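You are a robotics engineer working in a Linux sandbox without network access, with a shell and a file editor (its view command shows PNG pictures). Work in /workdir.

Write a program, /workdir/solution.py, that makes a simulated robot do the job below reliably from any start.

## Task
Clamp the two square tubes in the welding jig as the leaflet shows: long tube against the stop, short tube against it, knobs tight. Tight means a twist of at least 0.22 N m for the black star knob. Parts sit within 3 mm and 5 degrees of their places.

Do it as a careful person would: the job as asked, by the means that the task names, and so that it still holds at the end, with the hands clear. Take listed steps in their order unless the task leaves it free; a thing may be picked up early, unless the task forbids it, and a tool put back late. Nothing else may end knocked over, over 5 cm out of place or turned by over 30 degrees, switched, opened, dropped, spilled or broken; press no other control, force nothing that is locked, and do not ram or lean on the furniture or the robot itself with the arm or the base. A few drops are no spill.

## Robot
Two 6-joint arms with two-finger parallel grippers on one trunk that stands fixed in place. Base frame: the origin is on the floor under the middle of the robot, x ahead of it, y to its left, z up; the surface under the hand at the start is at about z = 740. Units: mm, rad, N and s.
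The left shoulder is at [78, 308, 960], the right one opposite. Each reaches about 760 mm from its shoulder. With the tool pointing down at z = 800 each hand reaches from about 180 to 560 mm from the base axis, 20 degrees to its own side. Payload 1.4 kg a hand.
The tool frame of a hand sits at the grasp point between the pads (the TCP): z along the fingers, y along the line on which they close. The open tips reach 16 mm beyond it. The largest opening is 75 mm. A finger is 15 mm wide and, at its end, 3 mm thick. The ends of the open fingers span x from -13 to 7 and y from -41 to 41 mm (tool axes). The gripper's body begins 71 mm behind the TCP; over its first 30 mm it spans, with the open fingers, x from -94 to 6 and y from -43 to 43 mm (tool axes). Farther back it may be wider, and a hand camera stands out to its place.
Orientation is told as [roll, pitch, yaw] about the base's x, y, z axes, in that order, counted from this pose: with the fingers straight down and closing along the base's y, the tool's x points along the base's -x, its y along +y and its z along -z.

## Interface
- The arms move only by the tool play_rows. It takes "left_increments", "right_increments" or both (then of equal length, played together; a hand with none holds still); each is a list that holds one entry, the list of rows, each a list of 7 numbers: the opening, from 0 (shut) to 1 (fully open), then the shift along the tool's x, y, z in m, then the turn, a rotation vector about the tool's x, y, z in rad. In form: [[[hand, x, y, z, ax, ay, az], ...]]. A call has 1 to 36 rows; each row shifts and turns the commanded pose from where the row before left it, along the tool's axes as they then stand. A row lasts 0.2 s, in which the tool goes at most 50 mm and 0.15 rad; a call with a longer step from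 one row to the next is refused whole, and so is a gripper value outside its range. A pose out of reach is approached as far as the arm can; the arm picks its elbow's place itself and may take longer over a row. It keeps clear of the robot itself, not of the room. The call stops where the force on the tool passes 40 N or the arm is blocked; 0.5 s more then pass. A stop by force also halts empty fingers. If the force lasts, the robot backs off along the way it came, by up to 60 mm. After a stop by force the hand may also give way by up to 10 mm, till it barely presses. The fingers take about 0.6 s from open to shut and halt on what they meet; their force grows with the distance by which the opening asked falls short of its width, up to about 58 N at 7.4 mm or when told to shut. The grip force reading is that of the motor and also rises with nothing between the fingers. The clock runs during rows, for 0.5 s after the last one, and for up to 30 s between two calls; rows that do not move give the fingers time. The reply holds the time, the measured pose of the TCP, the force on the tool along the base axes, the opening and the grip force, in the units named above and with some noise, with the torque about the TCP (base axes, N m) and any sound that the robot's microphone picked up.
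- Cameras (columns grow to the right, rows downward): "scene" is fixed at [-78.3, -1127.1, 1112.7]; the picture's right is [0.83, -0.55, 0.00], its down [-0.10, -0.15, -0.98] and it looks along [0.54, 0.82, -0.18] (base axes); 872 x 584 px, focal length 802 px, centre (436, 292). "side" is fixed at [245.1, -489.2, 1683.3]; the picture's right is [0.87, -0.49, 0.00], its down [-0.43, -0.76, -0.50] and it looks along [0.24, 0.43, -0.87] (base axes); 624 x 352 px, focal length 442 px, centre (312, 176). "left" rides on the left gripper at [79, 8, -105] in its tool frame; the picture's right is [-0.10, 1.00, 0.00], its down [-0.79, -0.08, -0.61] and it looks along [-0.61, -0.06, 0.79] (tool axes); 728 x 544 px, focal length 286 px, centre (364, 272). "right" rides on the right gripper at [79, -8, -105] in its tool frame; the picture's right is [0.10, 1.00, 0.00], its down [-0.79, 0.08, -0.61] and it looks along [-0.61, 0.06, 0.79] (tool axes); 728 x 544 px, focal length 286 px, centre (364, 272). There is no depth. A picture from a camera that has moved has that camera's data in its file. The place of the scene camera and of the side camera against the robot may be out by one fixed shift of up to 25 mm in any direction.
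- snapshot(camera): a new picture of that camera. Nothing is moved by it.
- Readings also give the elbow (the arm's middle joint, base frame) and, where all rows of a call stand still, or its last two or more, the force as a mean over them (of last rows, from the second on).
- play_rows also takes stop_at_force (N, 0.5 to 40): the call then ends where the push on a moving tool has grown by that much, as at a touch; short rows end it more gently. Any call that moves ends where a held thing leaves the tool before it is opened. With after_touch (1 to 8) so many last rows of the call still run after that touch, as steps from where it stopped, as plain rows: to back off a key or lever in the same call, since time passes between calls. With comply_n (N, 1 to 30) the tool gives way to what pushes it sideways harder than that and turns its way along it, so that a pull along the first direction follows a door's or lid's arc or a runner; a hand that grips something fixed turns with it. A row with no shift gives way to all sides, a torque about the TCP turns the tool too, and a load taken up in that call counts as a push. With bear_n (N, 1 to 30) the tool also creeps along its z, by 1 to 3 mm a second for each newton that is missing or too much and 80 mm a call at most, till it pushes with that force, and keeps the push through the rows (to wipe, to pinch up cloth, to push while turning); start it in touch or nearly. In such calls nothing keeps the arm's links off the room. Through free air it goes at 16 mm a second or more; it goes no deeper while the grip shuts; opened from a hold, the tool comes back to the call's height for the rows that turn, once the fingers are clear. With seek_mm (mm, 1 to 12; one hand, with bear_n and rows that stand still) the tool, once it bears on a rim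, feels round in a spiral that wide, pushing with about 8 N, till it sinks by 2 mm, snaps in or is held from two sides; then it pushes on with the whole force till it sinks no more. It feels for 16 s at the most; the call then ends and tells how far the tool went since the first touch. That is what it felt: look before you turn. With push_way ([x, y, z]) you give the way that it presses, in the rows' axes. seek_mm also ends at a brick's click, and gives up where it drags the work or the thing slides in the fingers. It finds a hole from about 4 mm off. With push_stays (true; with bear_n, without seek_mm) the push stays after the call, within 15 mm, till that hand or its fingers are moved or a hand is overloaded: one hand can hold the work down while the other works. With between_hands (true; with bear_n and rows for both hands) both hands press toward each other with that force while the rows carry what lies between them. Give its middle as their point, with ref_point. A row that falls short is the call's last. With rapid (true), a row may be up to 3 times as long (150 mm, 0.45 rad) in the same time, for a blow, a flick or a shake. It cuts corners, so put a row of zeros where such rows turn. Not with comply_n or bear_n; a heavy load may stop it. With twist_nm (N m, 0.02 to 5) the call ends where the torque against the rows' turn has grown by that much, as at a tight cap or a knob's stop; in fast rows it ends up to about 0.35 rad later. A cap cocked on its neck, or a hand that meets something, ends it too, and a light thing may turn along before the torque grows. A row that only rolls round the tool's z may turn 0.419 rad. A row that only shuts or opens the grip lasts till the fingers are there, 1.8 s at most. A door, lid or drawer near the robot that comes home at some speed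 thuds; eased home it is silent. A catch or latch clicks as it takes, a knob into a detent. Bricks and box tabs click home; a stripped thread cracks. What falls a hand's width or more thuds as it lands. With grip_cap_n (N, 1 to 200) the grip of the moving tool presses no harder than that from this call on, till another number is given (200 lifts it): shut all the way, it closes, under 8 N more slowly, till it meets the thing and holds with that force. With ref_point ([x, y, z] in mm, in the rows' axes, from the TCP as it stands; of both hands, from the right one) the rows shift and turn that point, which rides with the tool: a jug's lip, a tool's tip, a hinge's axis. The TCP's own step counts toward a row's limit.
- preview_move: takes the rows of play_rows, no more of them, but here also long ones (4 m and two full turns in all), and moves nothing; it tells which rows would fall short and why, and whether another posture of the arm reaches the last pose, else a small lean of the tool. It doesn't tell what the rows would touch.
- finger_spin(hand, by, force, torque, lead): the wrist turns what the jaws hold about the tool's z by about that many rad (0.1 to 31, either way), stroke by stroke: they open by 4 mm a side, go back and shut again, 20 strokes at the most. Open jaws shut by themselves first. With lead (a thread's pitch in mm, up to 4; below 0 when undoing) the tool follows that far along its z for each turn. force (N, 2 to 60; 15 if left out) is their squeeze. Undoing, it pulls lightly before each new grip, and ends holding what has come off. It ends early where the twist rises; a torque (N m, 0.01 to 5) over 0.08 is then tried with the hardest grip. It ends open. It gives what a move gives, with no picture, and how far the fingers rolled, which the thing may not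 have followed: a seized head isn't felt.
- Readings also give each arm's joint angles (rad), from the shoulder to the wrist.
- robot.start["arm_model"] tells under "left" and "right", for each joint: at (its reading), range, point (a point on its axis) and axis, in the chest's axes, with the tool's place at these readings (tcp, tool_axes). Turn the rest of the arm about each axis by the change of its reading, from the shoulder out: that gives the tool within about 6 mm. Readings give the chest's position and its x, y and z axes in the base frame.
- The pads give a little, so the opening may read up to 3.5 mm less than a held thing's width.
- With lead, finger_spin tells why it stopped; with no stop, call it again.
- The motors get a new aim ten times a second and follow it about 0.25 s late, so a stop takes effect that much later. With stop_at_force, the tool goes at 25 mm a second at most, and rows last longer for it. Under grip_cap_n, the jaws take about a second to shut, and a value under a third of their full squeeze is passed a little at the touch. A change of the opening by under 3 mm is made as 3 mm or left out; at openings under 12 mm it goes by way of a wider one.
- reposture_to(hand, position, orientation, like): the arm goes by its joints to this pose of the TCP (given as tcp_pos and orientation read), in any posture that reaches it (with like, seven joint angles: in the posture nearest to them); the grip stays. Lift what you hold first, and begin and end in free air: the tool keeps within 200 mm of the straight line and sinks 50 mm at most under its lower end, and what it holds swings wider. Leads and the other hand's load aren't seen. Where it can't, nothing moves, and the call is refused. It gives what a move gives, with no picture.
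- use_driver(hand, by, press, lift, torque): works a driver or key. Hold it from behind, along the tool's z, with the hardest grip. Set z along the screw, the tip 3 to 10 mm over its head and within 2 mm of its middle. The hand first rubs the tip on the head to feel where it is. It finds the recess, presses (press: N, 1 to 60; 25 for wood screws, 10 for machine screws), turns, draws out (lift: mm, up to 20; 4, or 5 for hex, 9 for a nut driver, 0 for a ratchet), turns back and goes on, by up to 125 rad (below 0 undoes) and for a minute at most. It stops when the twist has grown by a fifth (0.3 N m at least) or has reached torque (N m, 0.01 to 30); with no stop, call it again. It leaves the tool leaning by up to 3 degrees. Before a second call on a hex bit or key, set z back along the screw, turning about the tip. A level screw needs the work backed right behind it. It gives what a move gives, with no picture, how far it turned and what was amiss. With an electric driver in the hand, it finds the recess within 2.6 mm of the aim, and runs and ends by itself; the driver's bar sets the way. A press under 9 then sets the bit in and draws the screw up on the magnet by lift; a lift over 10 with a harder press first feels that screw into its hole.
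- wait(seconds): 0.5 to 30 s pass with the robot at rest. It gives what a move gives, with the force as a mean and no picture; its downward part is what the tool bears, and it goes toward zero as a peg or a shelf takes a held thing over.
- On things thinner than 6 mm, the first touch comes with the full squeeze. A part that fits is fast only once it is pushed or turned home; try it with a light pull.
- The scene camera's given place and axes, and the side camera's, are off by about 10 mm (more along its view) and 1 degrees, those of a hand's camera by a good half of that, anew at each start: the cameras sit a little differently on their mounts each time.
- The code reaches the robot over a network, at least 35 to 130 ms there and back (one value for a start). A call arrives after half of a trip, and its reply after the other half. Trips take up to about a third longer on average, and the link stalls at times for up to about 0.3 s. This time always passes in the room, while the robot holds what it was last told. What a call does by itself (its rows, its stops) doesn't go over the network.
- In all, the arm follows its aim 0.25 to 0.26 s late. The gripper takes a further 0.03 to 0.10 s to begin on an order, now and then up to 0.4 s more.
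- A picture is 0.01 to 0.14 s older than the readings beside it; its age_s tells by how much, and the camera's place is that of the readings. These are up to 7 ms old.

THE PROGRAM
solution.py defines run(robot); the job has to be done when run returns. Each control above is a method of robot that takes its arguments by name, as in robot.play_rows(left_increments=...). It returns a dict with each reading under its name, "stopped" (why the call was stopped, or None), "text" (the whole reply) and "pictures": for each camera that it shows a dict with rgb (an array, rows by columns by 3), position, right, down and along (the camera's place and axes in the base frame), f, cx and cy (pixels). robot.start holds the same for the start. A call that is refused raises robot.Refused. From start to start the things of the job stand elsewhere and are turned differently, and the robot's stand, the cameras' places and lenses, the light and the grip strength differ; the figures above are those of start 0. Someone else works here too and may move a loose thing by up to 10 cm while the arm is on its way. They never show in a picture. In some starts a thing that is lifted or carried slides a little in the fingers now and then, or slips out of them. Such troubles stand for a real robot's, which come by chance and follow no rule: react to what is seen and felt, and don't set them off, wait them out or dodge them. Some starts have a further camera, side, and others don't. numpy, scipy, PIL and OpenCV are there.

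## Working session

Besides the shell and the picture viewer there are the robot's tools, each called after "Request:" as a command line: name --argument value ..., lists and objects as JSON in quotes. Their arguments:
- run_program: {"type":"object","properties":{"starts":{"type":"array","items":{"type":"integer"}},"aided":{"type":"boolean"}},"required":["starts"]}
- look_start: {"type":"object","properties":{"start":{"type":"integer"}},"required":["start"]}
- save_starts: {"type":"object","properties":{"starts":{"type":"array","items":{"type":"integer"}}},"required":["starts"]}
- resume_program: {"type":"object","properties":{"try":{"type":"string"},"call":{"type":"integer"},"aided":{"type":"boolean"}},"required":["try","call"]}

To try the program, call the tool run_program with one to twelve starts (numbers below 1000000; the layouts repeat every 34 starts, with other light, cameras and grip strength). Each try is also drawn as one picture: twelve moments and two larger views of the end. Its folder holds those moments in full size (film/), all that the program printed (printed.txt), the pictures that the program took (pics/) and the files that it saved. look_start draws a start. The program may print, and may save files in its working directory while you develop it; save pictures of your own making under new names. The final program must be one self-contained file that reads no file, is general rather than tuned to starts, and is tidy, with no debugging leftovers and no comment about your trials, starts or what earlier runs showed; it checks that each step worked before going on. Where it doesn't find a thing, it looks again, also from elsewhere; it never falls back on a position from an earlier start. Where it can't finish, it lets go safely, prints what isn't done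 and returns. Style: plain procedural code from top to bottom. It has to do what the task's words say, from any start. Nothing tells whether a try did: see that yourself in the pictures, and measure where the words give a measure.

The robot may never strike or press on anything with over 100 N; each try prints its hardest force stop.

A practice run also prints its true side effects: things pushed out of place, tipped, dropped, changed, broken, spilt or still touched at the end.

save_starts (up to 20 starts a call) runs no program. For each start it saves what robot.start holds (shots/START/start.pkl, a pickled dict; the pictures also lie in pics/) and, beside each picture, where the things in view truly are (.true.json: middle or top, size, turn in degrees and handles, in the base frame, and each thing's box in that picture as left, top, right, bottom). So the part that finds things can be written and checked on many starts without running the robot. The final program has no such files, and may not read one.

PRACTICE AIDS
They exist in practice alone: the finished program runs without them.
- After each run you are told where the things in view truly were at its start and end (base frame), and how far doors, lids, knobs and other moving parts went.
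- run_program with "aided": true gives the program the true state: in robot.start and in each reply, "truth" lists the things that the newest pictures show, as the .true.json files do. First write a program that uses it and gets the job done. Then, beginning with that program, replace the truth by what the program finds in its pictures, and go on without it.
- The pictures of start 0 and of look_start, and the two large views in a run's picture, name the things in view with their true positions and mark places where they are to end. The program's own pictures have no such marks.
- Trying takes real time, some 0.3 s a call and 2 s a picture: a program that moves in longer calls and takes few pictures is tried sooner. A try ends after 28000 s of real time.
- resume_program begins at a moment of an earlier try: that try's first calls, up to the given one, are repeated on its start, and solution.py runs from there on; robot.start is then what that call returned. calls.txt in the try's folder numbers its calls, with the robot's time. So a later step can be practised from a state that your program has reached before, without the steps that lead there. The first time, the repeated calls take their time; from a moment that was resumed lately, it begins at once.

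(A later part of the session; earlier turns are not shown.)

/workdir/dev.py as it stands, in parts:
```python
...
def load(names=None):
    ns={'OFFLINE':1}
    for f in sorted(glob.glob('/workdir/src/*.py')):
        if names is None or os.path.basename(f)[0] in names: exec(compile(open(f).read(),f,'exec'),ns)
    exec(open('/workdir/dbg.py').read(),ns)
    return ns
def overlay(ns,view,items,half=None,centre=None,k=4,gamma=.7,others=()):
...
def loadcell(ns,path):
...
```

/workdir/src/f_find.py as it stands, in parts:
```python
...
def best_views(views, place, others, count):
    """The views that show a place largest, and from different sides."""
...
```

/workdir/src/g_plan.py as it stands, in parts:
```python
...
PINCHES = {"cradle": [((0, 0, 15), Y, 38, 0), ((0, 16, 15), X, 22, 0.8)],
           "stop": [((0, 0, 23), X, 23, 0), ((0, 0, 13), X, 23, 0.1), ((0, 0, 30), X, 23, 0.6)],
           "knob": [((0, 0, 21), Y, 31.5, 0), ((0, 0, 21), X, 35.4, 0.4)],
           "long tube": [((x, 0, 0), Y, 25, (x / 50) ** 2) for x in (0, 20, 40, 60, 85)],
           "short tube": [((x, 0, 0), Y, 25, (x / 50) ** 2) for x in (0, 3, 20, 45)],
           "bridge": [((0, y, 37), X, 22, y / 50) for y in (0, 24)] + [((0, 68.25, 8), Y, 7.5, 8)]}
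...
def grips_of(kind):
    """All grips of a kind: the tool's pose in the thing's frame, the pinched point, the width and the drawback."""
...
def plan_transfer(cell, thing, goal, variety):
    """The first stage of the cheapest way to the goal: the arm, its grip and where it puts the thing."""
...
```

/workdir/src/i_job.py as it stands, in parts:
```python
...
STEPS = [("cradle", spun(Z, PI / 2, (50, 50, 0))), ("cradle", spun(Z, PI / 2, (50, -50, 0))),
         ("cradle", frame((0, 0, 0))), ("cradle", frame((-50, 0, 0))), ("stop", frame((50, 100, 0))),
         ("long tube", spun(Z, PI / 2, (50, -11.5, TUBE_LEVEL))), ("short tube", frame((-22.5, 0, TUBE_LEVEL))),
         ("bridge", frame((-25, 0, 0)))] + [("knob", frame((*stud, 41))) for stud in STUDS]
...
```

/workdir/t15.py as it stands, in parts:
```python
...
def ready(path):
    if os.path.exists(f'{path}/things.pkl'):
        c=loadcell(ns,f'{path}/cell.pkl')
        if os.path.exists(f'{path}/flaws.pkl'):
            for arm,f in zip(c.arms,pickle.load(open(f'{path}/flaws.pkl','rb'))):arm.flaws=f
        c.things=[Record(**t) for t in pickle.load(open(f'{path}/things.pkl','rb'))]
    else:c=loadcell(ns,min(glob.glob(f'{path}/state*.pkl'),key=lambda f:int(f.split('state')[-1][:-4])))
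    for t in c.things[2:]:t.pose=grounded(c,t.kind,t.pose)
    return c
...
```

```bash
cd /workdir && echo "## 12"; awk '/slipped out/{p=1} p' runs/025_start12/log.txt | grep -E "cand|refit|^cradle|SETB" | sed 's/  */ /g' | awk '$0!~/score 0.[0-3]/' | cut -c1-130 | head -40; echo "## 16";  awk '/^bridge/{p=1} p' runs/025_start16/log.txt | sed 's/  */ /g' | grep -v -E "refit (knob|board|cradle|rack)|^ plate|stage " | cut -c1-150 | head -50
```

```text
## 12
SETBACK the cradle slipped out of the fingers
 refit rack 0.93 244 [ 0.8 -0.81 -0. 0.05 -0.05 -0.01]
 refit stop 0.93 208 [-0.78 0.14 -0.86 -0.16 0.18 1.01]
 cand cradle [ -7.73 219.19] score 0.48 705 tint 0.97 [-13.61 219.18 8.39] 52.02
 cand cradle [-13.61 219.18] score 0.48 703 tint 1.0 [-15.06 219.16 7.95] 50.96
 cand cradle [-52.73 126.69] score 0.4 557 tint -0.05 [-66.91 124.99 3.99] 3.52
 cand cradle [ 49.77 366.69] score 0.85 68 tint 0.0 [ 66.79 379.32 -7.12] 1.08
 refit rack 0.94 296 [-0.01 0.02 -0.28 0.02 0. 0.03]
 refit cradle 0.73 653 [-0.33 0.49 0.18 0.35 0.9 -0.47]
 refit cradle 0.8 841 [-1.25 -0.17 -1. -0.37 0.28 0.26]
 refit stop 0.84 318 [-1.64 0.63 -0.03 -0.02 -0.04 10.05]
 cand cradle [ -7.73 219.19] score 0.48 862 tint 0.95 [-13.58 218.79 -5.88] 4.12
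 cand cradle [-13.58 218.79] score 0.47 956 tint 1.05 [-15.28 219.9 8.55] 51.01
 cand cradle [-52.73 4.19] score 0.48 982 tint 0.02 [-51.51 2.87 19.53] 0.23
 cand cradle [-2.73 4.19] score 0.42 739 tint -0.01 [ 0.4 11.02 22.29] 5.13
 cand cradle [ 47.27 -40.81] score 0.44 1003 tint 0.0 [ 50.6 -49.96 9.82] 88.25
 cand cradle [-45.23 -15.81] score 0.44 946 tint -0.02 [-42.41 -32.46 21.06] 1.38
 refit board 0.91 342 [-0.22 -0.23 -0.07 0.01 -0.02 -0.07]
 refit rack 0.94 282 [-0.07 0.09 0.05 -0.01 0.02 -0.02]
 refit bridge 0.9 1082 [-0.57 -0.05 -0.31 -0.13 -0.02 -0. ]
 refit cradle 0.79 891 [-0.28 0.02 0.81 0.55 -0.33 0.32]
 refit cradle 0.8 859 [ 1.29 0.69 -1.02 0.27 -0.13 0.02]
 refit stop 0.7 345 [ 1.01 0.66 -0.03 0.17 -0.07 0.05]
 refit long tube 0.79 971 [ 0.2 0.4 -0.88 -0.29 -2.01 -0.04]
 refit short tube 0.74 479 [-0.37 0.1 -1.96 -0.5 -1.97 -0.04]
 refit knob 0.78 649 [-0.52 -0.59 0.88 -0.25 0.39 0.3 ]
 refit knob 0.77 594 [ 0.16 0.33 0.52 0.18 -0.02 0.08]
 cand cradle [ -7.5 220. ] score 0.48 843 tint 0.92 [-13.13 220.29 8.91] 50.03
 cand cradle [-13.13 220.29] score 0.48 832 tint 0.95 [-14.86 220.39 8.82] 50.19
cradle left 2.97 direct 38 tilt [-47.71 0.11] [ 66.4 379.9 -9.97] 0.31
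 refit cradle 0.77 221 [ 0.05 0.04 -1.45 -0.27 -0.15 -0.32]
 refit rack 0.88 285 [ 0.06 -0.27 0.42 0.02 0.04 -0.03]
 refit stop 0.92 209 [-0.08 -1.33 0.16 0.11 0. 2.93]
 cand cradle [ -5.23 219.19] score 0.51 680 tint 0.82 [-13.29 219.4 -2.36] 6.2
 cand cradle [-13.29 219.4 ] score 0.5 873 tint 0.98 [-14.81 219.16 8.45] 49.95
 refit rack 0.94 326 [ 0.02 0.09 -0.22 -0.02 0.02 -0. ]
 refit cradle 0.77 1028 [ 2.17 -0.2 -0.85 -1.07 -0.32 -0.06]
 refit stop 0.89 296 [-0.38 0.41 -0.62 0. -0.15 1.46]
 cand cradle [ -7.73 219.19] score 0.54 1017 tint 1.09 [-13.92 219.35 9.25] 49.2
 cand cradle [-13.92 219.35] score 0.54 1017 tint 1.09 [-13.92 219.42 9.31] 49.21
## 16
bridge right 1.53 direct 22.0 tilt [-32.04 0.28] [ -31.07 -312.75 -7.55] 0.29
 refit bridge 0.91 177 [ 0.55 -0.14 -1.2 0.5 -0.1 -0.06]
 at grip [ 0.69 0.09 0.36 -0.07 -0.22 -0.11] [-0.4 0.3 -0.2] slant 0.0
 closed [ 0.37 0.29 -0.14 -0.08 -0.23 -0.12] 21.4 [-0.6 0.2 1.2] 53.5
 stopped: stopped in row 5 (right hand): the held thing left the tool; the commanded pose is now the measured one []
SETBACK the bridge slipped out of the fingers
 cand bridge [ -36.35 -102.46] score 0.24 119 tint 0.0 [ -10.64 -106.46 -1.31] 170.29
 cand bridge [ 3.65 -114.96] score 0.34 106 tint 0.0 [ -6.86 -105.8 0.04] 162.91
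 cand bridge [-63.85 -97.46] score 0.24 476 tint -0.02 [-37.91 -59.03 20.64] 178.32
 cand bridge [ -76.35 -259.96] score 0.26 543 tint 0.51 [ -66.33 -254.84 12.75] 178.58
 cand bridge [ 211.15 -149.96] score 0.38 1294 tint 0.0 [ 232.91 -163.78 -3.28] 175.86
 cand bridge [218.65 -94.96] score 0.31 1778 tint -0.0 [ 234.91 -112.73 -13.77] 94.36
 cand bridge [ -60. -320.] score 0.88 2042 tint 1.2 [ -44.41 -311.28 2.17] 90.11
bridge right 18.22 VIA 7.5 tilt [-42.11 0.35] [ -26.7 -300.95 3.47] 90.11
 refit bridge 0.87 267 [ 1.15 0.21 -1.2 0.39 -0.27 0.3 ]
 at grip [-0.45 0.55 0.86 -0.12 -0.22 0.36] [-0.3 0.1 0.2] slant 0.0
 closed [-0.33 0.63 0.94 -0.14 -0.36 0.23] 7.8 [-0.2 0.9 0.4] 52.8
 in hand None 0.87 223 [ 1.55 0.04 1.03 -0.18 0.55 -0.56] width 7.8
bridge right 1.71 direct 22.0 tilt [-23.97 0.88] [ 7.6 -370.53 -10.21] 0.88
 refit bridge 0.39 259 [ 1.26 0.03 0.27 -2.23 -1.25 0.67]
SETBACK the bridge is no longer where it was
 cand bridge [ 0.21 -348.32] score 0.9 1113 tint 1.12 [ 4.75 -362.61 1.41] 88.65
bridge right 17.29 VIA 7.5 tilt [-40.65 -0.27] [ 11.41 -381.99 3.78] 88.65
 refit bridge 0.8 262 [-0.65 1.1 -1.67 -3.5 -0.53 -0.48]
 at grip [ 0.47 0.31 1.8 -0.04 -0.14 -0.17] [-0.1 0. 0.2] slant 0.0
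 closed [ 0.06 -0.09 0.35 -0.01 -0.21 0.14] 7.5 [-0.9 0.2 1.5] 52.9
 in hand None 0.83 223 [ 1.89 0.14 4.9 -0.13 1.8 -0.75] width 7.5
bridge right 1.8 direct 22.0 tilt [-24.09 0.92] [ -28.07 -357.9 -9.14] 0.93
 refit bridge 0.39 177 [-9.12 2.78 0.13 0.24 -0.76 1.41]
SETBACK the bridge is no longer where it was
 cand bridge [ -35.5 -338.23] score 0.9 1062 tint 1.23 [ -29.83 -351.62 1.53] 88.71
bridge right 18.03 VIA 7.5 tilt [-40.71 -0.12] [ -22.79 -370.87 3.31] 88.71
 refit bridge 0.85 246 [-0.24 0.95 -1.33 -2.86 -0.3 -0.33]
 at grip [ 0.13 -0.45 0.71 -0.09 0.23 -0.14] [ 0.9 -0.6 0. ] slant 0.0
 closed [ 0.51 -0.43 0.13 0.12 -0.08 -0.1 ] 7.8 [0.9 1.1 1.6] 52.9
 in hand None 0.88 237 [ 1.97 -0.14 3.08 0.08 1.58 -0.45] width 7.8
bridge right 1.85 direct 22.0 tilt [-31.62 0.51] [ 10.3 -396.32 -9.47] 0.63
 refit bridge 0.34 248 [-10.77 7.63 0.11 -0.24 -0.51 -1.9 ]
SETBACK the bridge is no longer where it was
 cand bridge [ 2.93 -369. ] score 0.89 1099 tint 1.15 [ 10.6 -384.28 1.07] 90.19
bridge right 19.26 VIA 7.5 tilt [-42.19 -0.56] [ 10.56 -404.78 4.01] 90.19
 refit bridge 0.81 233 [-0.65 0.92 -1.77 -1.38 -0.35 0.53]
 at grip [-0.38 -0.91 0.42 0.05 0.3 -0.17] [ 0.8 -0.1 0. ] slant 0.0
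 closed [-0.11 -0.74 0.52 -0.07 0.16 -0.31] 7.8 [ 0.1 -0.2 1.5] 53.6
 in hand None 0.89 196 [ 1.18 0.09 2.86 -0.29 1.45 -0.04] width 7.8
bridge right 1.72 direct 22.0 tilt [-23.62 0.52] [ -20.73 -370.03 -10.24] 0.65
 refit bridge 0.33 170 [-7.38 2.48 0.02 -0.42 -0.42 0.86]
SETBACK the bridge is no longer where it was
 cand bridge [ -15.61 -345.23] score 0.89 1133 tint 1.0 [ -18.98 -358.4 1.67] 90.07
bridge right 28.49 VIA 7.5 tilt [-42.07 11.32] [ -21.77 -378.71 5.13] 90.07
```

```bash
cd /workdir && free -m | head -2; cat > t27.py <<'EOF'
from t15 import *
import resource,cProfile,pstats
c=loadcell(ns,'runs/025_start10/state360.pkl');t=[t for t in c.things if t.kind=='stop'][0];t0=time.time()
pr=cProfile.Profile();pr.enable()
p=plan_transfer(c,t,STEPS[4][1],0);pr.disable();print(time.time()-t0,p.cost,p.direct,resource.getrusage(0).ru_maxrss/1e3,'MB',{k:len(grips_of(k).tools) for k in PINCHES})
pstats.Stats(pr).sort_stats('cumtime').print_stats(9)
EOF
python3 t27.py | cut -c1-150 | grep -v '^$'; cat > t28.py <<'EOF'
from dev import *
ns=load();globals().update(ns)
c=loadcell(ns,sys.argv[1]+'/cell.pkl');p=np.array(eval(sys.argv[2]),float)
print(len(c.views));vs=best_views(c.views,p,[],6);print([c.views.index(v) for v in vs])
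ims=[overlay(ns,v,[],half=60,centre=p,k=3) for v in vs];ims+=[ims[0]*0]*(6-len(ims))
cv2.imwrite(sys.argv[3],np.hstack(ims[:4]))
EOF
python3 t28.py runs/025_start7 "(-215,-310,-10)" o1.png; python3 t28.py runs/025_start14 "(-233,-365,-10)" o2.png; python3 t28.py runs/025_start12 "(-14,219,6)" o3.png; python3 -c "
import cv2,numpy as np
cv2.imwrite('/workdir/o.png',np.vstack([cv2.imread('/workdir/o%d.png'%k) for k in(1,2,3)]))"
```

```text
               total        used        free      shared  buff/cache   available
Mem:            3984         320        3712          13         151        3664
53.653841733932495 8.78900990220482 False 368.14 MB {'cradle': 1080, 'stop': 1620, 'knob': 1080, 'long tube': 1318, 'short tube': 1356, 'bridge': 796}
         1315127 function calls in 53.654 seconds
   Ordered by: cumulative time
   List reduced from 186 to 9 due to restriction <9>
   ncalls  tottime  percall  cumtime  percall filename:lineno(function)
        1    0.009    0.009   53.654   53.654 /workdir/src/g_plan.py:127(plan_transfer)
       22    0.312    0.014   53.321    2.424 /workdir/src/g_plan.py:65(grip_costs)
      404    0.166    0.000   51.201    0.127 /workdir/src/g_plan.py:50(posture_costs)
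      426    4.846    0.011   29.583    0.069 /workdir/src/e_move.py:23(clearance)
     2649    9.224    0.003   16.447    0.006 /workdir/src/e_move.py:6(map_cells)
      808    0.198    0.000   14.904    0.018 /workdir/src/b_arm.py:87(solve)
     1616    0.176    0.000   13.677    0.008 /workdir/src/b_arm.py:71(joint_errors)
     1616    2.117    0.001   13.457    0.008 /workdir/src/b_arm.py:58(gravity_torques)
     2200    8.352    0.004    8.366    0.004 /workdir/src/a_geom.py:81(carry_all)
188
[137, 53, 14, 131, 58, 52]
250
[227, 82, 168, 170, 83, 81]
321
[70, 108, 64, 186, 136, 196]
```

View /workdir/o.png

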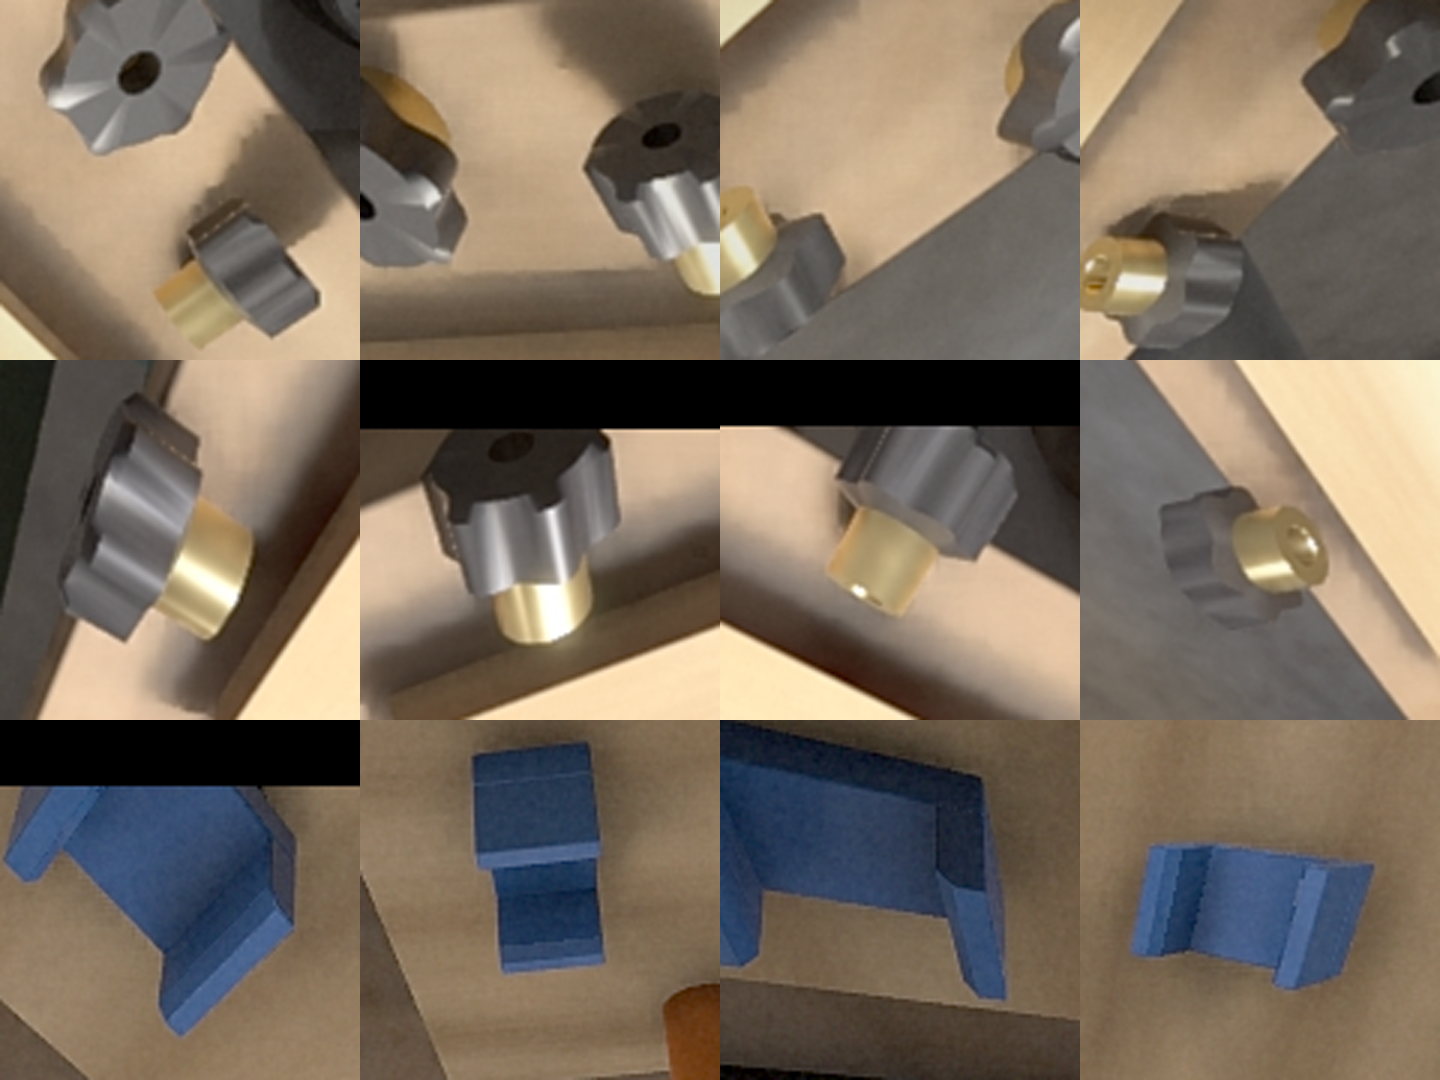

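```bash
cd /workdir && wc -l src/*.py && cat src/a_geom.py src/b_arm.py
```

```text
  306 src/a_geom.py
  138 src/b_arm.py
  146 src/c_fit.py
   86 src/d_calib.py
  294 src/e_move.py
  252 src/f_find.py
  182 src/g_plan.py
  333 src/h_act.py
  137 src/i_job.py
 1874 total
"""Clamp two square tubes in the welding jig, in the order of the leaflet.

All poses are 4x4 matrices in millimetres in the jig's frame: the origin is the middle of
the plate's top, x points away from the yellow stripe and z up. Each arm calibrates itself
against the plate's hole pattern. Parts are found by fitting their edges in the pictures of
the hand cameras, and are regripped or passed on where one grip can't take them to their place.
"""
import contextlib
import functools
import itertools

import cv2
import numpy as np
from scipy.optimize import least_squares
from scipy.spatial import ConvexHull
from scipy.spatial.transform import Rotation

PI = np.pi
DEG = PI / 180
X, Y, Z = np.eye(3)
HANDS = ("left", "right")
BENCH = -26.0
SLAB = 18.0
PIN = 16.0


class Record:
    """A bundle of named values."""

    def __init__(self, **fields):
        self.__dict__.update(fields)


class Trouble(Exception):
    """A step did not work out."""


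# ---------------------------------------------------------------- geometry

def turn(axis, angle):
    return cv2.Rodrigues(np.asarray(axis, float) * angle)[0]


def frame(place=(0, 0, 0), axes=None):
    pose = np.eye(4)
    pose[:3, 3] = place
    if axes is not None:
        pose[:3, :3] = axes
    return pose


def spins(axis, angles):
    """A stack of turns about the x, y or z axis."""
    first, second = (axis + 1) % 3, (axis + 2) % 3
    axes = np.zeros(np.shape(angles) + (3, 3))
    axes[..., axis, axis] = 1
    axes[..., first, first] = axes[..., second, second] = np.cos(angles)
    axes[..., second, first] = np.sin(angles)
    axes[..., first, second] = -np.sin(angles)
    return axes


def frames(places, axes):
    poses = np.zeros(np.broadcast_shapes(np.shape(places)[:-1], np.shape(axes)[:-2]) + (4, 4))
    poses[..., :3, :3], poses[..., :3, 3], poses[..., 3, 3] = axes, places, 1
    return poses


def spun(axis, angle, place=(0, 0, 0)):
    return frame(place, turn(axis, angle))


def inverse(pose):
    return frame(-pose[:3, :3].T @ pose[:3, 3], pose[:3, :3].T)


def carry(pose, points):
    return np.asarray(points, float) @ pose[:3, :3].T + pose[:3, 3]


def carry_all(poses, points):
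    return points @ np.swapaxes(poses[:, :3, :3], 1, 2) + poses[:, None, :3, 3]


def unit(vectors):
    return vectors / np.maximum(np.linalg.norm(vectors, axis=-1, keepdims=True), 1e-9)


def size(vector):
    return float(np.linalg.norm(vector))


def rotation_vector(axes):
    return Rotation.from_matrix(axes).as_rotvec()


def shifted(poses, shifts):
    return frames(poses[..., :3, 3] + shifts, poses[..., :3, :3])


def nudged(pose, change, pivot):
    """The pose shifted by change[:3] and turned by change[3:] about the pivot."""
    axes = turn(change[3:], 1)
    return frame(pivot + change[:3] - axes @ pivot, axes) @ pose


def difference(pose, origin, pivot):
    """The change that takes origin to pose, for a pivot in their own frame."""
    return np.r_[carry(pose, pivot) - carry(origin, pivot),
                 rotation_vector(pose[:3, :3] @ origin[:3, :3].T)]


def slope(pose):
    return float(np.arccos(np.clip(pose[2, 2], -1, 1)))


def heading(pose):
    return float(np.arctan2(pose[1, 0], pose[0, 0]))


# ---------------------------------------------------------------- shapes

def circle(radius, z, middle=(0, 0), count=28):
    angles = np.arange(count) * 2 * PI / count
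    return np.c_[middle[0] + radius * np.cos(angles), middle[1] + radius * np.sin(angles),
                 np.full(count, float(z))]


def rectangle(x0, x1, y0, y1, z):
    return np.array([[x0, y0, z], [x1, y0, z], [x1, y1, z], [x0, y1, z]], float)


def edge_points(start, end, first, second, step):
    """Points along an edge: place, direction, and the normals of the two faces."""
    count = max(1, round(size(end - start) / step))
    places = start + np.outer((np.arange(count) + 0.5) / count, end - start)
    return np.c_[places, np.tile(np.r_[unit(end - start), first, second], (count, 1))]


def marking(outline, normal, step=2.5):
    ends = np.roll(outline, -1, 0)
    return np.vstack([edge_points(a, b, normal, normal, step) for a, b in zip(outline, ends)])


def loft_edges(low, high, step=2.5):
    """Edges of the body between two outlines that run anticlockwise about low -> high."""
    up = unit(high.mean(0) - low.mean(0))
    next_low, next_high = np.roll(low, -1, 0), np.roll(high, -1, 0)
    sides = unit(np.cross(next_low - low, high - low))
    edges = []
    for i, side in enumerate(sides):
        edges += [edge_points(low[i], next_low[i], -up, side, step),
                  edge_points(high[i], next_high[i], up, side, step),
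                  edge_points(low[i], high[i], sides[i - 1], side, step)]
    return np.vstack(edges)


def solid(corners):
    """A convex body: its corners and the planes that bound it."""
    hull = ConvexHull(corners)
    planes = np.unique(hull.equations.round(4), axis=0)
    return Record(corners=hull.points[hull.vertices], planes=planes)


def block(x0, x1, y0, y1, z0, z1):
    return solid(np.vstack([rectangle(x0, x1, y0, y1, z0), rectangle(x0, x1, y0, y1, z1)]))


def shape(lofts, marks=(), solids=None, step=2.5):
    """A rigid thing made of lofts; solids stand in for them where they aren't convex."""
    edges = np.vstack([loft_edges(low, high, step) for low, high in lofts] + list(marks))
    bend = np.sum(edges[:, 6:9] * edges[:, 9:12], axis=1)
    solids = solids or [solid(np.vstack(loft)) for loft in lofts]
    corners = np.vstack([body.corners for body in solids])
    low, high = corners.min(0), corners.max(0)
    return Record(edges=edges, sharp=(bend < 0.85) | (bend > 0.99999), solids=solids, corners=corners,
                  bounds=[block(*np.c_[low, high].ravel())], middle=(low + high) / 2, radius=size(high - low) / 2)


def profile(points, x):
    return np.array([[x, y, z] for y, z in points], float)


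def pin_lofts():
    return [(circle(7.8, -14.5), circle(7.8, 0)), (circle(6.3, -PIN), circle(7.8, -14.5))]


def cradle_shape():
    wall = [(13.1, 8), (13.1, 20.4), (14.8, 24), (19, 24), (19, 0)]
    outline = wall[::-1] + [(-y, z) for y, z in wall]
    solids = [block(-11, 11, -19, 19, 0, 8), solid(np.vstack(sum(pin_lofts(), ())))]
    solids += [solid([[x, side * y, z] for y, z in wall + [(13.1, 0)] for x in (-11, 11)]) for side in (-1, 1)]
    return shape([(profile(outline, -11), profile(outline, 11)), *pin_lofts()], solids=solids, step=2)


def stop_shape():
    body = (circle(11.5, 0), circle(11.5, 34))
    return shape([body, *pin_lofts()], solids=[solid(np.vstack(body)), solid(np.vstack(sum(pin_lofts(), ())))])


def knob_shape():
    radii = 16.2 + 1.5 * np.cos(np.arange(36) * PI / 3)
    star = circle(1, 0, count=36) * radii[:, None]
    under, over = star + 14 * Z, star + np.outer(np.minimum(43 - radii, 28), Z)
    hub = (circle(10, 0), circle(10, 14))
    solids = [solid(np.vstack(hub)), solid(np.vstack([circle(14.5, 14, count=12), circle(14.5, 28, count=12)]))]
    solids += [solid(np.vstack([ring[(lobe + np.array([-1, 0, 1, 17, 18, 19])) % 36] for ring in (under, over)]))
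               for lobe in (0, 6, 12)]
    marks = [marking(circle(4.1, 28, count=12), Z), marking(circle(4.6, 0, count=12), -Z), marking(circle(15, 28), Z)]
    return shape([(under, over), hub], marks, solids)


def tube_shape(length):
    square = [(-12.5, -12.5), (12.5, -12.5), (12.5, 12.5), (-12.5, 12.5)]
    return shape([(profile(square, -length / 2), profile(square, length / 2))], step=3)


def bridge_shape():
    outline = [(-72, 0), (-64.5, 0), (-64.5, 33), (64.5, 33), (64.5, 0), (72, 0), (72, 41), (-72, 41)]
    solids = [block(-11, 11, -72, 72, 33, 41), block(-11, 11, -72, -64.5, 0, 33), block(-11, 11, 64.5, 72, 0, 33)]
    marks = [marking(circle(4.6, z, (0, y), 16), normal, 2) for y in (-45, 45) for z, normal in ((41, Z), (33, -Z))]
    return shape([(profile(outline, -11), profile(outline, 11))], marks, solids, step=3)


def slab_shape(depth, width):
    low, high = (rectangle(-depth / 2, depth / 2, -width / 2, width / 2, z) for z in (0, SLAB))
    return shape([], [marking(high, Z, 8)], [solid(np.vstack([low, high]))])


HOLES = np.array([[x, y, 0.0] for x in (-50, 0, 50) for y in (-100, -50, 0, 50, 100)])
RINGS = [(50, 50), (50, -50), (0, 0), (-50, 0), (50, 100)]
STUDS = [(-25, 45), (-25, -45)]
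STUD_TOP = 55.0


def plate_shape():
    slab = (rectangle(-85, 85, -135, 135, -12), rectangle(-85, 85, -135, 135, 0))
    marks = [marking(circle(8.15, 0, hole, 16), Z) for hole in HOLES]
    marks += [marking(circle(12.6, 0, ring, 16), Z, 5) for ring in RINGS]
    marks.append(marking(rectangle(-82.4, -71.9, -131, 131, 0), Z, 6))
    solids = [block(-85, 85, -135, 135, BENCH, 0)]
    solids += [solid(np.vstack([circle(4.6, z, stud, 8) for z in (0, STUD_TOP)])) for stud in STUDS]
    plate = shape([slab], marks, solids, step=8)
    on_top = plate.edges[:, 2] > -0.1
    plate.edges, plate.sharp = plate.edges[on_top], plate.sharp[on_top]
    return plate


def leaflet_shape():
    """The room behind the plate in which the leaflet leans, as a flight of steps."""
    steps = [block(235 + 25 * k, 600, -255, min(222 + 10 * k, 260), BENCH, BENCH + 40 * (k + 1)) for k in range(8)]
    return shape([], [marking(rectangle(235, 600, -255, 222, BENCH), Z, 500)], steps)


SHAPES = {"plate": plate_shape(), "board": slab_shape(280, 240), "rack": slab_shape(240, 160),
          "cradle": cradle_shape(), "stop": stop_shape(), "knob": knob_shape(),
          "long tube": tube_shape(200), "short tube": tube_shape(120), "bridge": bridge_shape(),
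          "leaflet": leaflet_shape()}
SHAPES["cradle"].core = np.array([[x, y, z] for x in (-6, 6) for y, z in ((0, 3), (-16, 6), (16, 6), (-16, 17), (16, 17))])
SHAPES["stop"].core = np.vstack([circle(6, z, count=4) for z in (8, 26)])
SHAPES["knob"].core = circle(10, 20, count=8)
SHAPES["bridge"].core = np.outer(np.arange(-60, 61, 15), Y) + 37 * Z
SHAPES["long tube"].core = np.outer(np.arange(-80, 81, 20), X)
SHAPES["short tube"].core = np.outer(np.arange(-40, 41, 10), X)

# Sections of a finger: z, x of its far edge, and its thickness.
FINGER = [(16, -8, 3), (-10, -30, 7.5), (-30, -50, 15.5), (-44, -78, 21.5), (-52, -94, 25), (-66, -94, 25)]
FINGER_FRONT = 6.0
FULL_OPENING = 75.0


def finger_sections(width, side):
    inner = side * width / 2
    return [rectangle(far, FINGER_FRONT, inner, inner + side * thick, z) for z, far, thick in FINGER]


def hand_solids(width):
    """Fingers and body of a gripper in its tool frame."""
    solids = [block(-94, 7, -52, 52, -101, -63)]
    for side in (-1, 1):
        sections = finger_sections(width, side)
        solids += [solid(np.vstack(pair)) for pair in zip(sections, sections[1:])]
    return solids


def surface(corners, step):
    """Points on the faces of a body with eight corners, given as two rings of four."""
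    counts = [int(np.ceil(size(corners[k] - corners[0]) / step)) + 1 for k in (1, 3, 4)]
    grid = np.stack(np.meshgrid(*[np.linspace(0, 1, count) for count in counts]), -1).reshape(-1, 3)
    u, v, w = grid[np.any((grid == 0) | (grid == 1), axis=1)].T
    ring = np.c_[(1 - u) * (1 - v), u * (1 - v), u * v, (1 - u) * v]
    return np.c_[ring * (1 - w[:, None]), ring * w[:, None]] @ corners


@functools.lru_cache
def hand_points(width):
    """Points on the fingers, body, wrist and camera of a gripper."""
    boxes = [(-94, 7, -52, 52, -101, -66), (-84, -4, -40, 40, -200, -101), (73, 97, -20, 20, -125, -101)]
    points = [surface(np.vstack([rectangle(*box[:4], z) for z in box[4:]]), 20) for box in boxes]
    for side in (-1, 1):
        sections = finger_sections(width, side)
        points += [surface(np.vstack(pair), step) for pair, step in
                   zip(zip(sections, sections[1:]), (6, 8, 12, 16, 20))]
    return np.unique(np.vstack(points).round(1), axis=0)


# ---------------------------------------------------------------- the arms' kinematics

SIDE = {"left": 1, "right": -1}
TOOL_DOWN = np.diag([-1.0, 1.0, -1.0])
WRIST_TO_TCP = np.array([44, 0, 166.3])
UPPER_ARM, FOREARM, CRANK, WRIST_LINK = 264.0, np.hypot(245, 60), np.arctan2(60, 245), 74.0
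JOINT_LOW = np.array([-2.2, -0.9, CRANK + 0.36, -1.49, -1.49, -2.01])
JOINT_HIGH = np.array([2.2, 2.0, 2.75, 1.49, 1.49, 2.01])
FRICTION_LAG = np.array([2, 6, 1, 3, 4, 3]) * 1e-3
BEAM = block(-150, 152, -430, 430, 800, 872)
HAND_HULL = np.vstack([rectangle(-94, 7, -52, 52, -52), rectangle(-94, 7, -52, 52, -101), rectangle(-84, -4, -40, 40, -160),
                       rectangle(73, 97, -20, 20, -101), rectangle(73, 97, -20, 20, -125), rectangle(-8, 6, -40, 40, 16)])

# How an arm differs from its readings: base (6), joint zeros (5), sag (4), play (6), camera (6).
USUAL_FLAWS = np.r_[np.zeros(11), np.array([0.04, 0.04, 0.36, 0.8, -0.09, -0.02, 0, -0.02, -0.045, -0.05]) * DEG,
                    np.zeros(6)]
FLAW_SPREADS = np.r_[60, 60, 20, np.array([1.2, 1.2, 10, 2, 2, 2.5, 2.5, 3, 0.03, 0.04, 0.2, 0.3]) * DEG,
                     np.full(6, 0.03 * DEG), 5, 5, 5, np.full(3, 0.6 * DEG)]


def shoulder(hand):
    return np.array([60.0, 300.0 * SIDE[hand], 960.0])


def linkage(hand, joints):
    """The tool's pose in the base frame, and a point on and the direction of each joint's axis."""
    axes = spins(2, joints[..., 0])
    place = shoulder(hand) + 0 * axes[..., 0]
    pivots, directions = [place], [axes[..., 2]]
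    links = [(20, 0, 0), (0, 0, UPPER_ARM), (245, 0, 60), (0, 0, -WRIST_LINK), (0, 0, 0)]
    for joint, (link, axis, zero) in enumerate(zip(links, (1, 1, 1, 0, 2), (0, PI / 2, PI / 2, 0, 0)), 1):
        place = place + axes @ np.array(link, float)
        pivots.append(place)
        directions.append(axes[..., axis])
        axes = axes @ spins(axis, joints[..., joint] - zero)
    axes = axes @ TOOL_DOWN
    return frames(place + axes @ WRIST_TO_TCP, axes), np.stack(pivots, -2), np.stack(directions, -2)


def forward(hand, joints):
    return linkage(hand, joints)[0]


def backward(hand, poses):
    """Joint angles for tool poses in the base frame; those out of reach get a straight elbow."""
    wrist = poses[..., :3, 3] - poses[..., :3, :3] @ WRIST_TO_TCP - shoulder(hand)
    swing = np.arctan2(wrist[..., 1], wrist[..., 0])
    rest = spins(2, -swing) @ poses[..., :3, :3] @ TOOL_DOWN
    pitch = np.arctan2(rest[..., 0, 2], rest[..., 2, 2])
    out = np.hypot(wrist[..., 0], wrist[..., 1]) + WRIST_LINK * np.sin(pitch) - 20
    up = wrist[..., 2] + WRIST_LINK * np.cos(pitch)
    bend = np.arccos(np.clip((out ** 2 + up ** 2 - UPPER_ARM ** 2 - FOREARM ** 2) / (2 * UPPER_ARM * FOREARM), -1, 1))
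    lift = np.arctan2(out, up) - np.arctan2(FOREARM * np.sin(bend), UPPER_ARM + FOREARM * np.cos(bend))
    return np.stack([swing, lift, bend + CRANK, pitch + PI - lift - bend - CRANK,
                     np.arcsin(np.clip(-rest[..., 1, 2], -1, 1)), np.arctan2(rest[..., 1, 0], rest[..., 1, 1])], -1)


def gravity_torques(hand, joints):
    """What the arm's own weight puts on each joint, in N m."""
    tool, pivots, directions = linkage(hand, joints)
    wrist, along = pivots[..., 4, :], tool[..., :3, 2]
    masses = [(1.4, pivots[..., 1:3, :].mean(-2)), (1.0, pivots[..., 2:4, :].mean(-2)), (0.45, wrist),
              (0.35, wrist + 25 * along), (0.7, wrist + 80 * along)]
    torques = np.zeros(joints.shape)
    for carriers, (mass, middle) in enumerate(masses, 2):
        moments = np.cross(middle[..., None, :] - pivots, -9.81e-3 * mass * Z)
        torques[..., :carriers] += np.sum(moments * directions, -1)[..., :carriers]
    return torques


def joint_errors(hand, flaws, joints, sense):
    sag = gravity_torques(hand, joints) * np.r_[0, flaws[11:15], 0]
    return np.r_[0, flaws[6:11]] + sag + flaws[15:21] * sense


def base_pose(arm, flaws):
    """The robot's base frame, as this arm sees it in the jig's frame."""
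    return arm.base @ nudged(np.eye(4), flaws[:6], shoulder(arm.hand))


def true_tool(arm, joints, sense=0, flaws=None):
    """Where the tool really is at these readings."""
    flaws = arm.flaws if flaws is None else flaws
    return base_pose(arm, flaws) @ forward(arm.hand, joints + joint_errors(arm.hand, flaws, joints, sense))


def solve(arm, poses):
    """The readings at which the tool really has these poses, and which of them can be reached."""
    bent = backward(arm.hand, inverse(base_pose(arm, arm.flaws)) @ poses)
    joints = bent - joint_errors(arm.hand, arm.flaws, bent, 0)
    joints = bent - joint_errors(arm.hand, arm.flaws, joints, 0)
    return joints, within_limits(joints) & (bent[..., 2] > CRANK + 0.1)


def within_limits(joints):
    return np.all((joints > JOINT_LOW) & (joints < JOINT_HIGH), axis=-1)


def distance_to_link(points, start, end):
    link, offsets = (end - start)[..., None, :], points - start[..., None, :]
    shares = np.clip(np.sum(offsets * link, -1) / np.sum(link * link, -1), 0, 1)
    return np.linalg.norm(offsets - shares[..., None] * link, axis=-1)


def body_gap(hand, joints):
    """How far the hand stays from the robot's beam, from the arms' feet and from its own upper arm."""
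    tool, pivots, _ = linkage(hand, joints)
    points, foot = carry_all(tool, HAND_HULL), shoulder("left")
    beam = np.linalg.norm(points - np.clip(points, BEAM.corners.min(0), BEAM.corners.max(0)), axis=-1) - 12
    feet = distance_to_link(np.abs(points), foot - 90 * Z, foot) - 75
    return np.min([beam, feet, distance_to_link(points, pivots[:, 1], pivots[:, 2]) - 65], axis=(0, 2))


def orthonormal(columns):
    left, _, right = np.linalg.svd(np.transpose(columns))
    return left @ right


def camera_mount(hand, flaws=np.zeros(27)):
    side = SIDE[hand]
    axes = orthonormal([[-0.0975 * side, 0.9952, 0], [-0.787, -0.077 * side, -0.6121],
                        [-0.6092, -0.0596 * side, 0.7908]])
    return frame([79.2, 7.8 * side, -105] + flaws[21:24], turn(flaws[24:27], 1) @ axes)


def joints_read(hand, reply):
    angles, side = reply[hand + "_joint angles"], SIDE[hand]
    return np.array([-side * angles[0], angles[1], angles[3], angles[4], side * (angles[5] - PI / 2), side * angles[6]])


def refined(hand, joints, pose):
    """The coarse joint readings, brought into line with a finer reading of the tool's pose."""
    tool, pivots, directions = linkage(hand, joints)
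    rates = np.r_[np.cross(directions, tool[:3, 3] - pivots).T, 200 * directions.T]
    change = difference(pose, tool, np.zeros(3)) * [1, 1, 1, 200, 200, 200]
    return joints + np.linalg.solve(rates.T @ rates + 30 ** 2 * np.eye(6), rates.T @ change)
```

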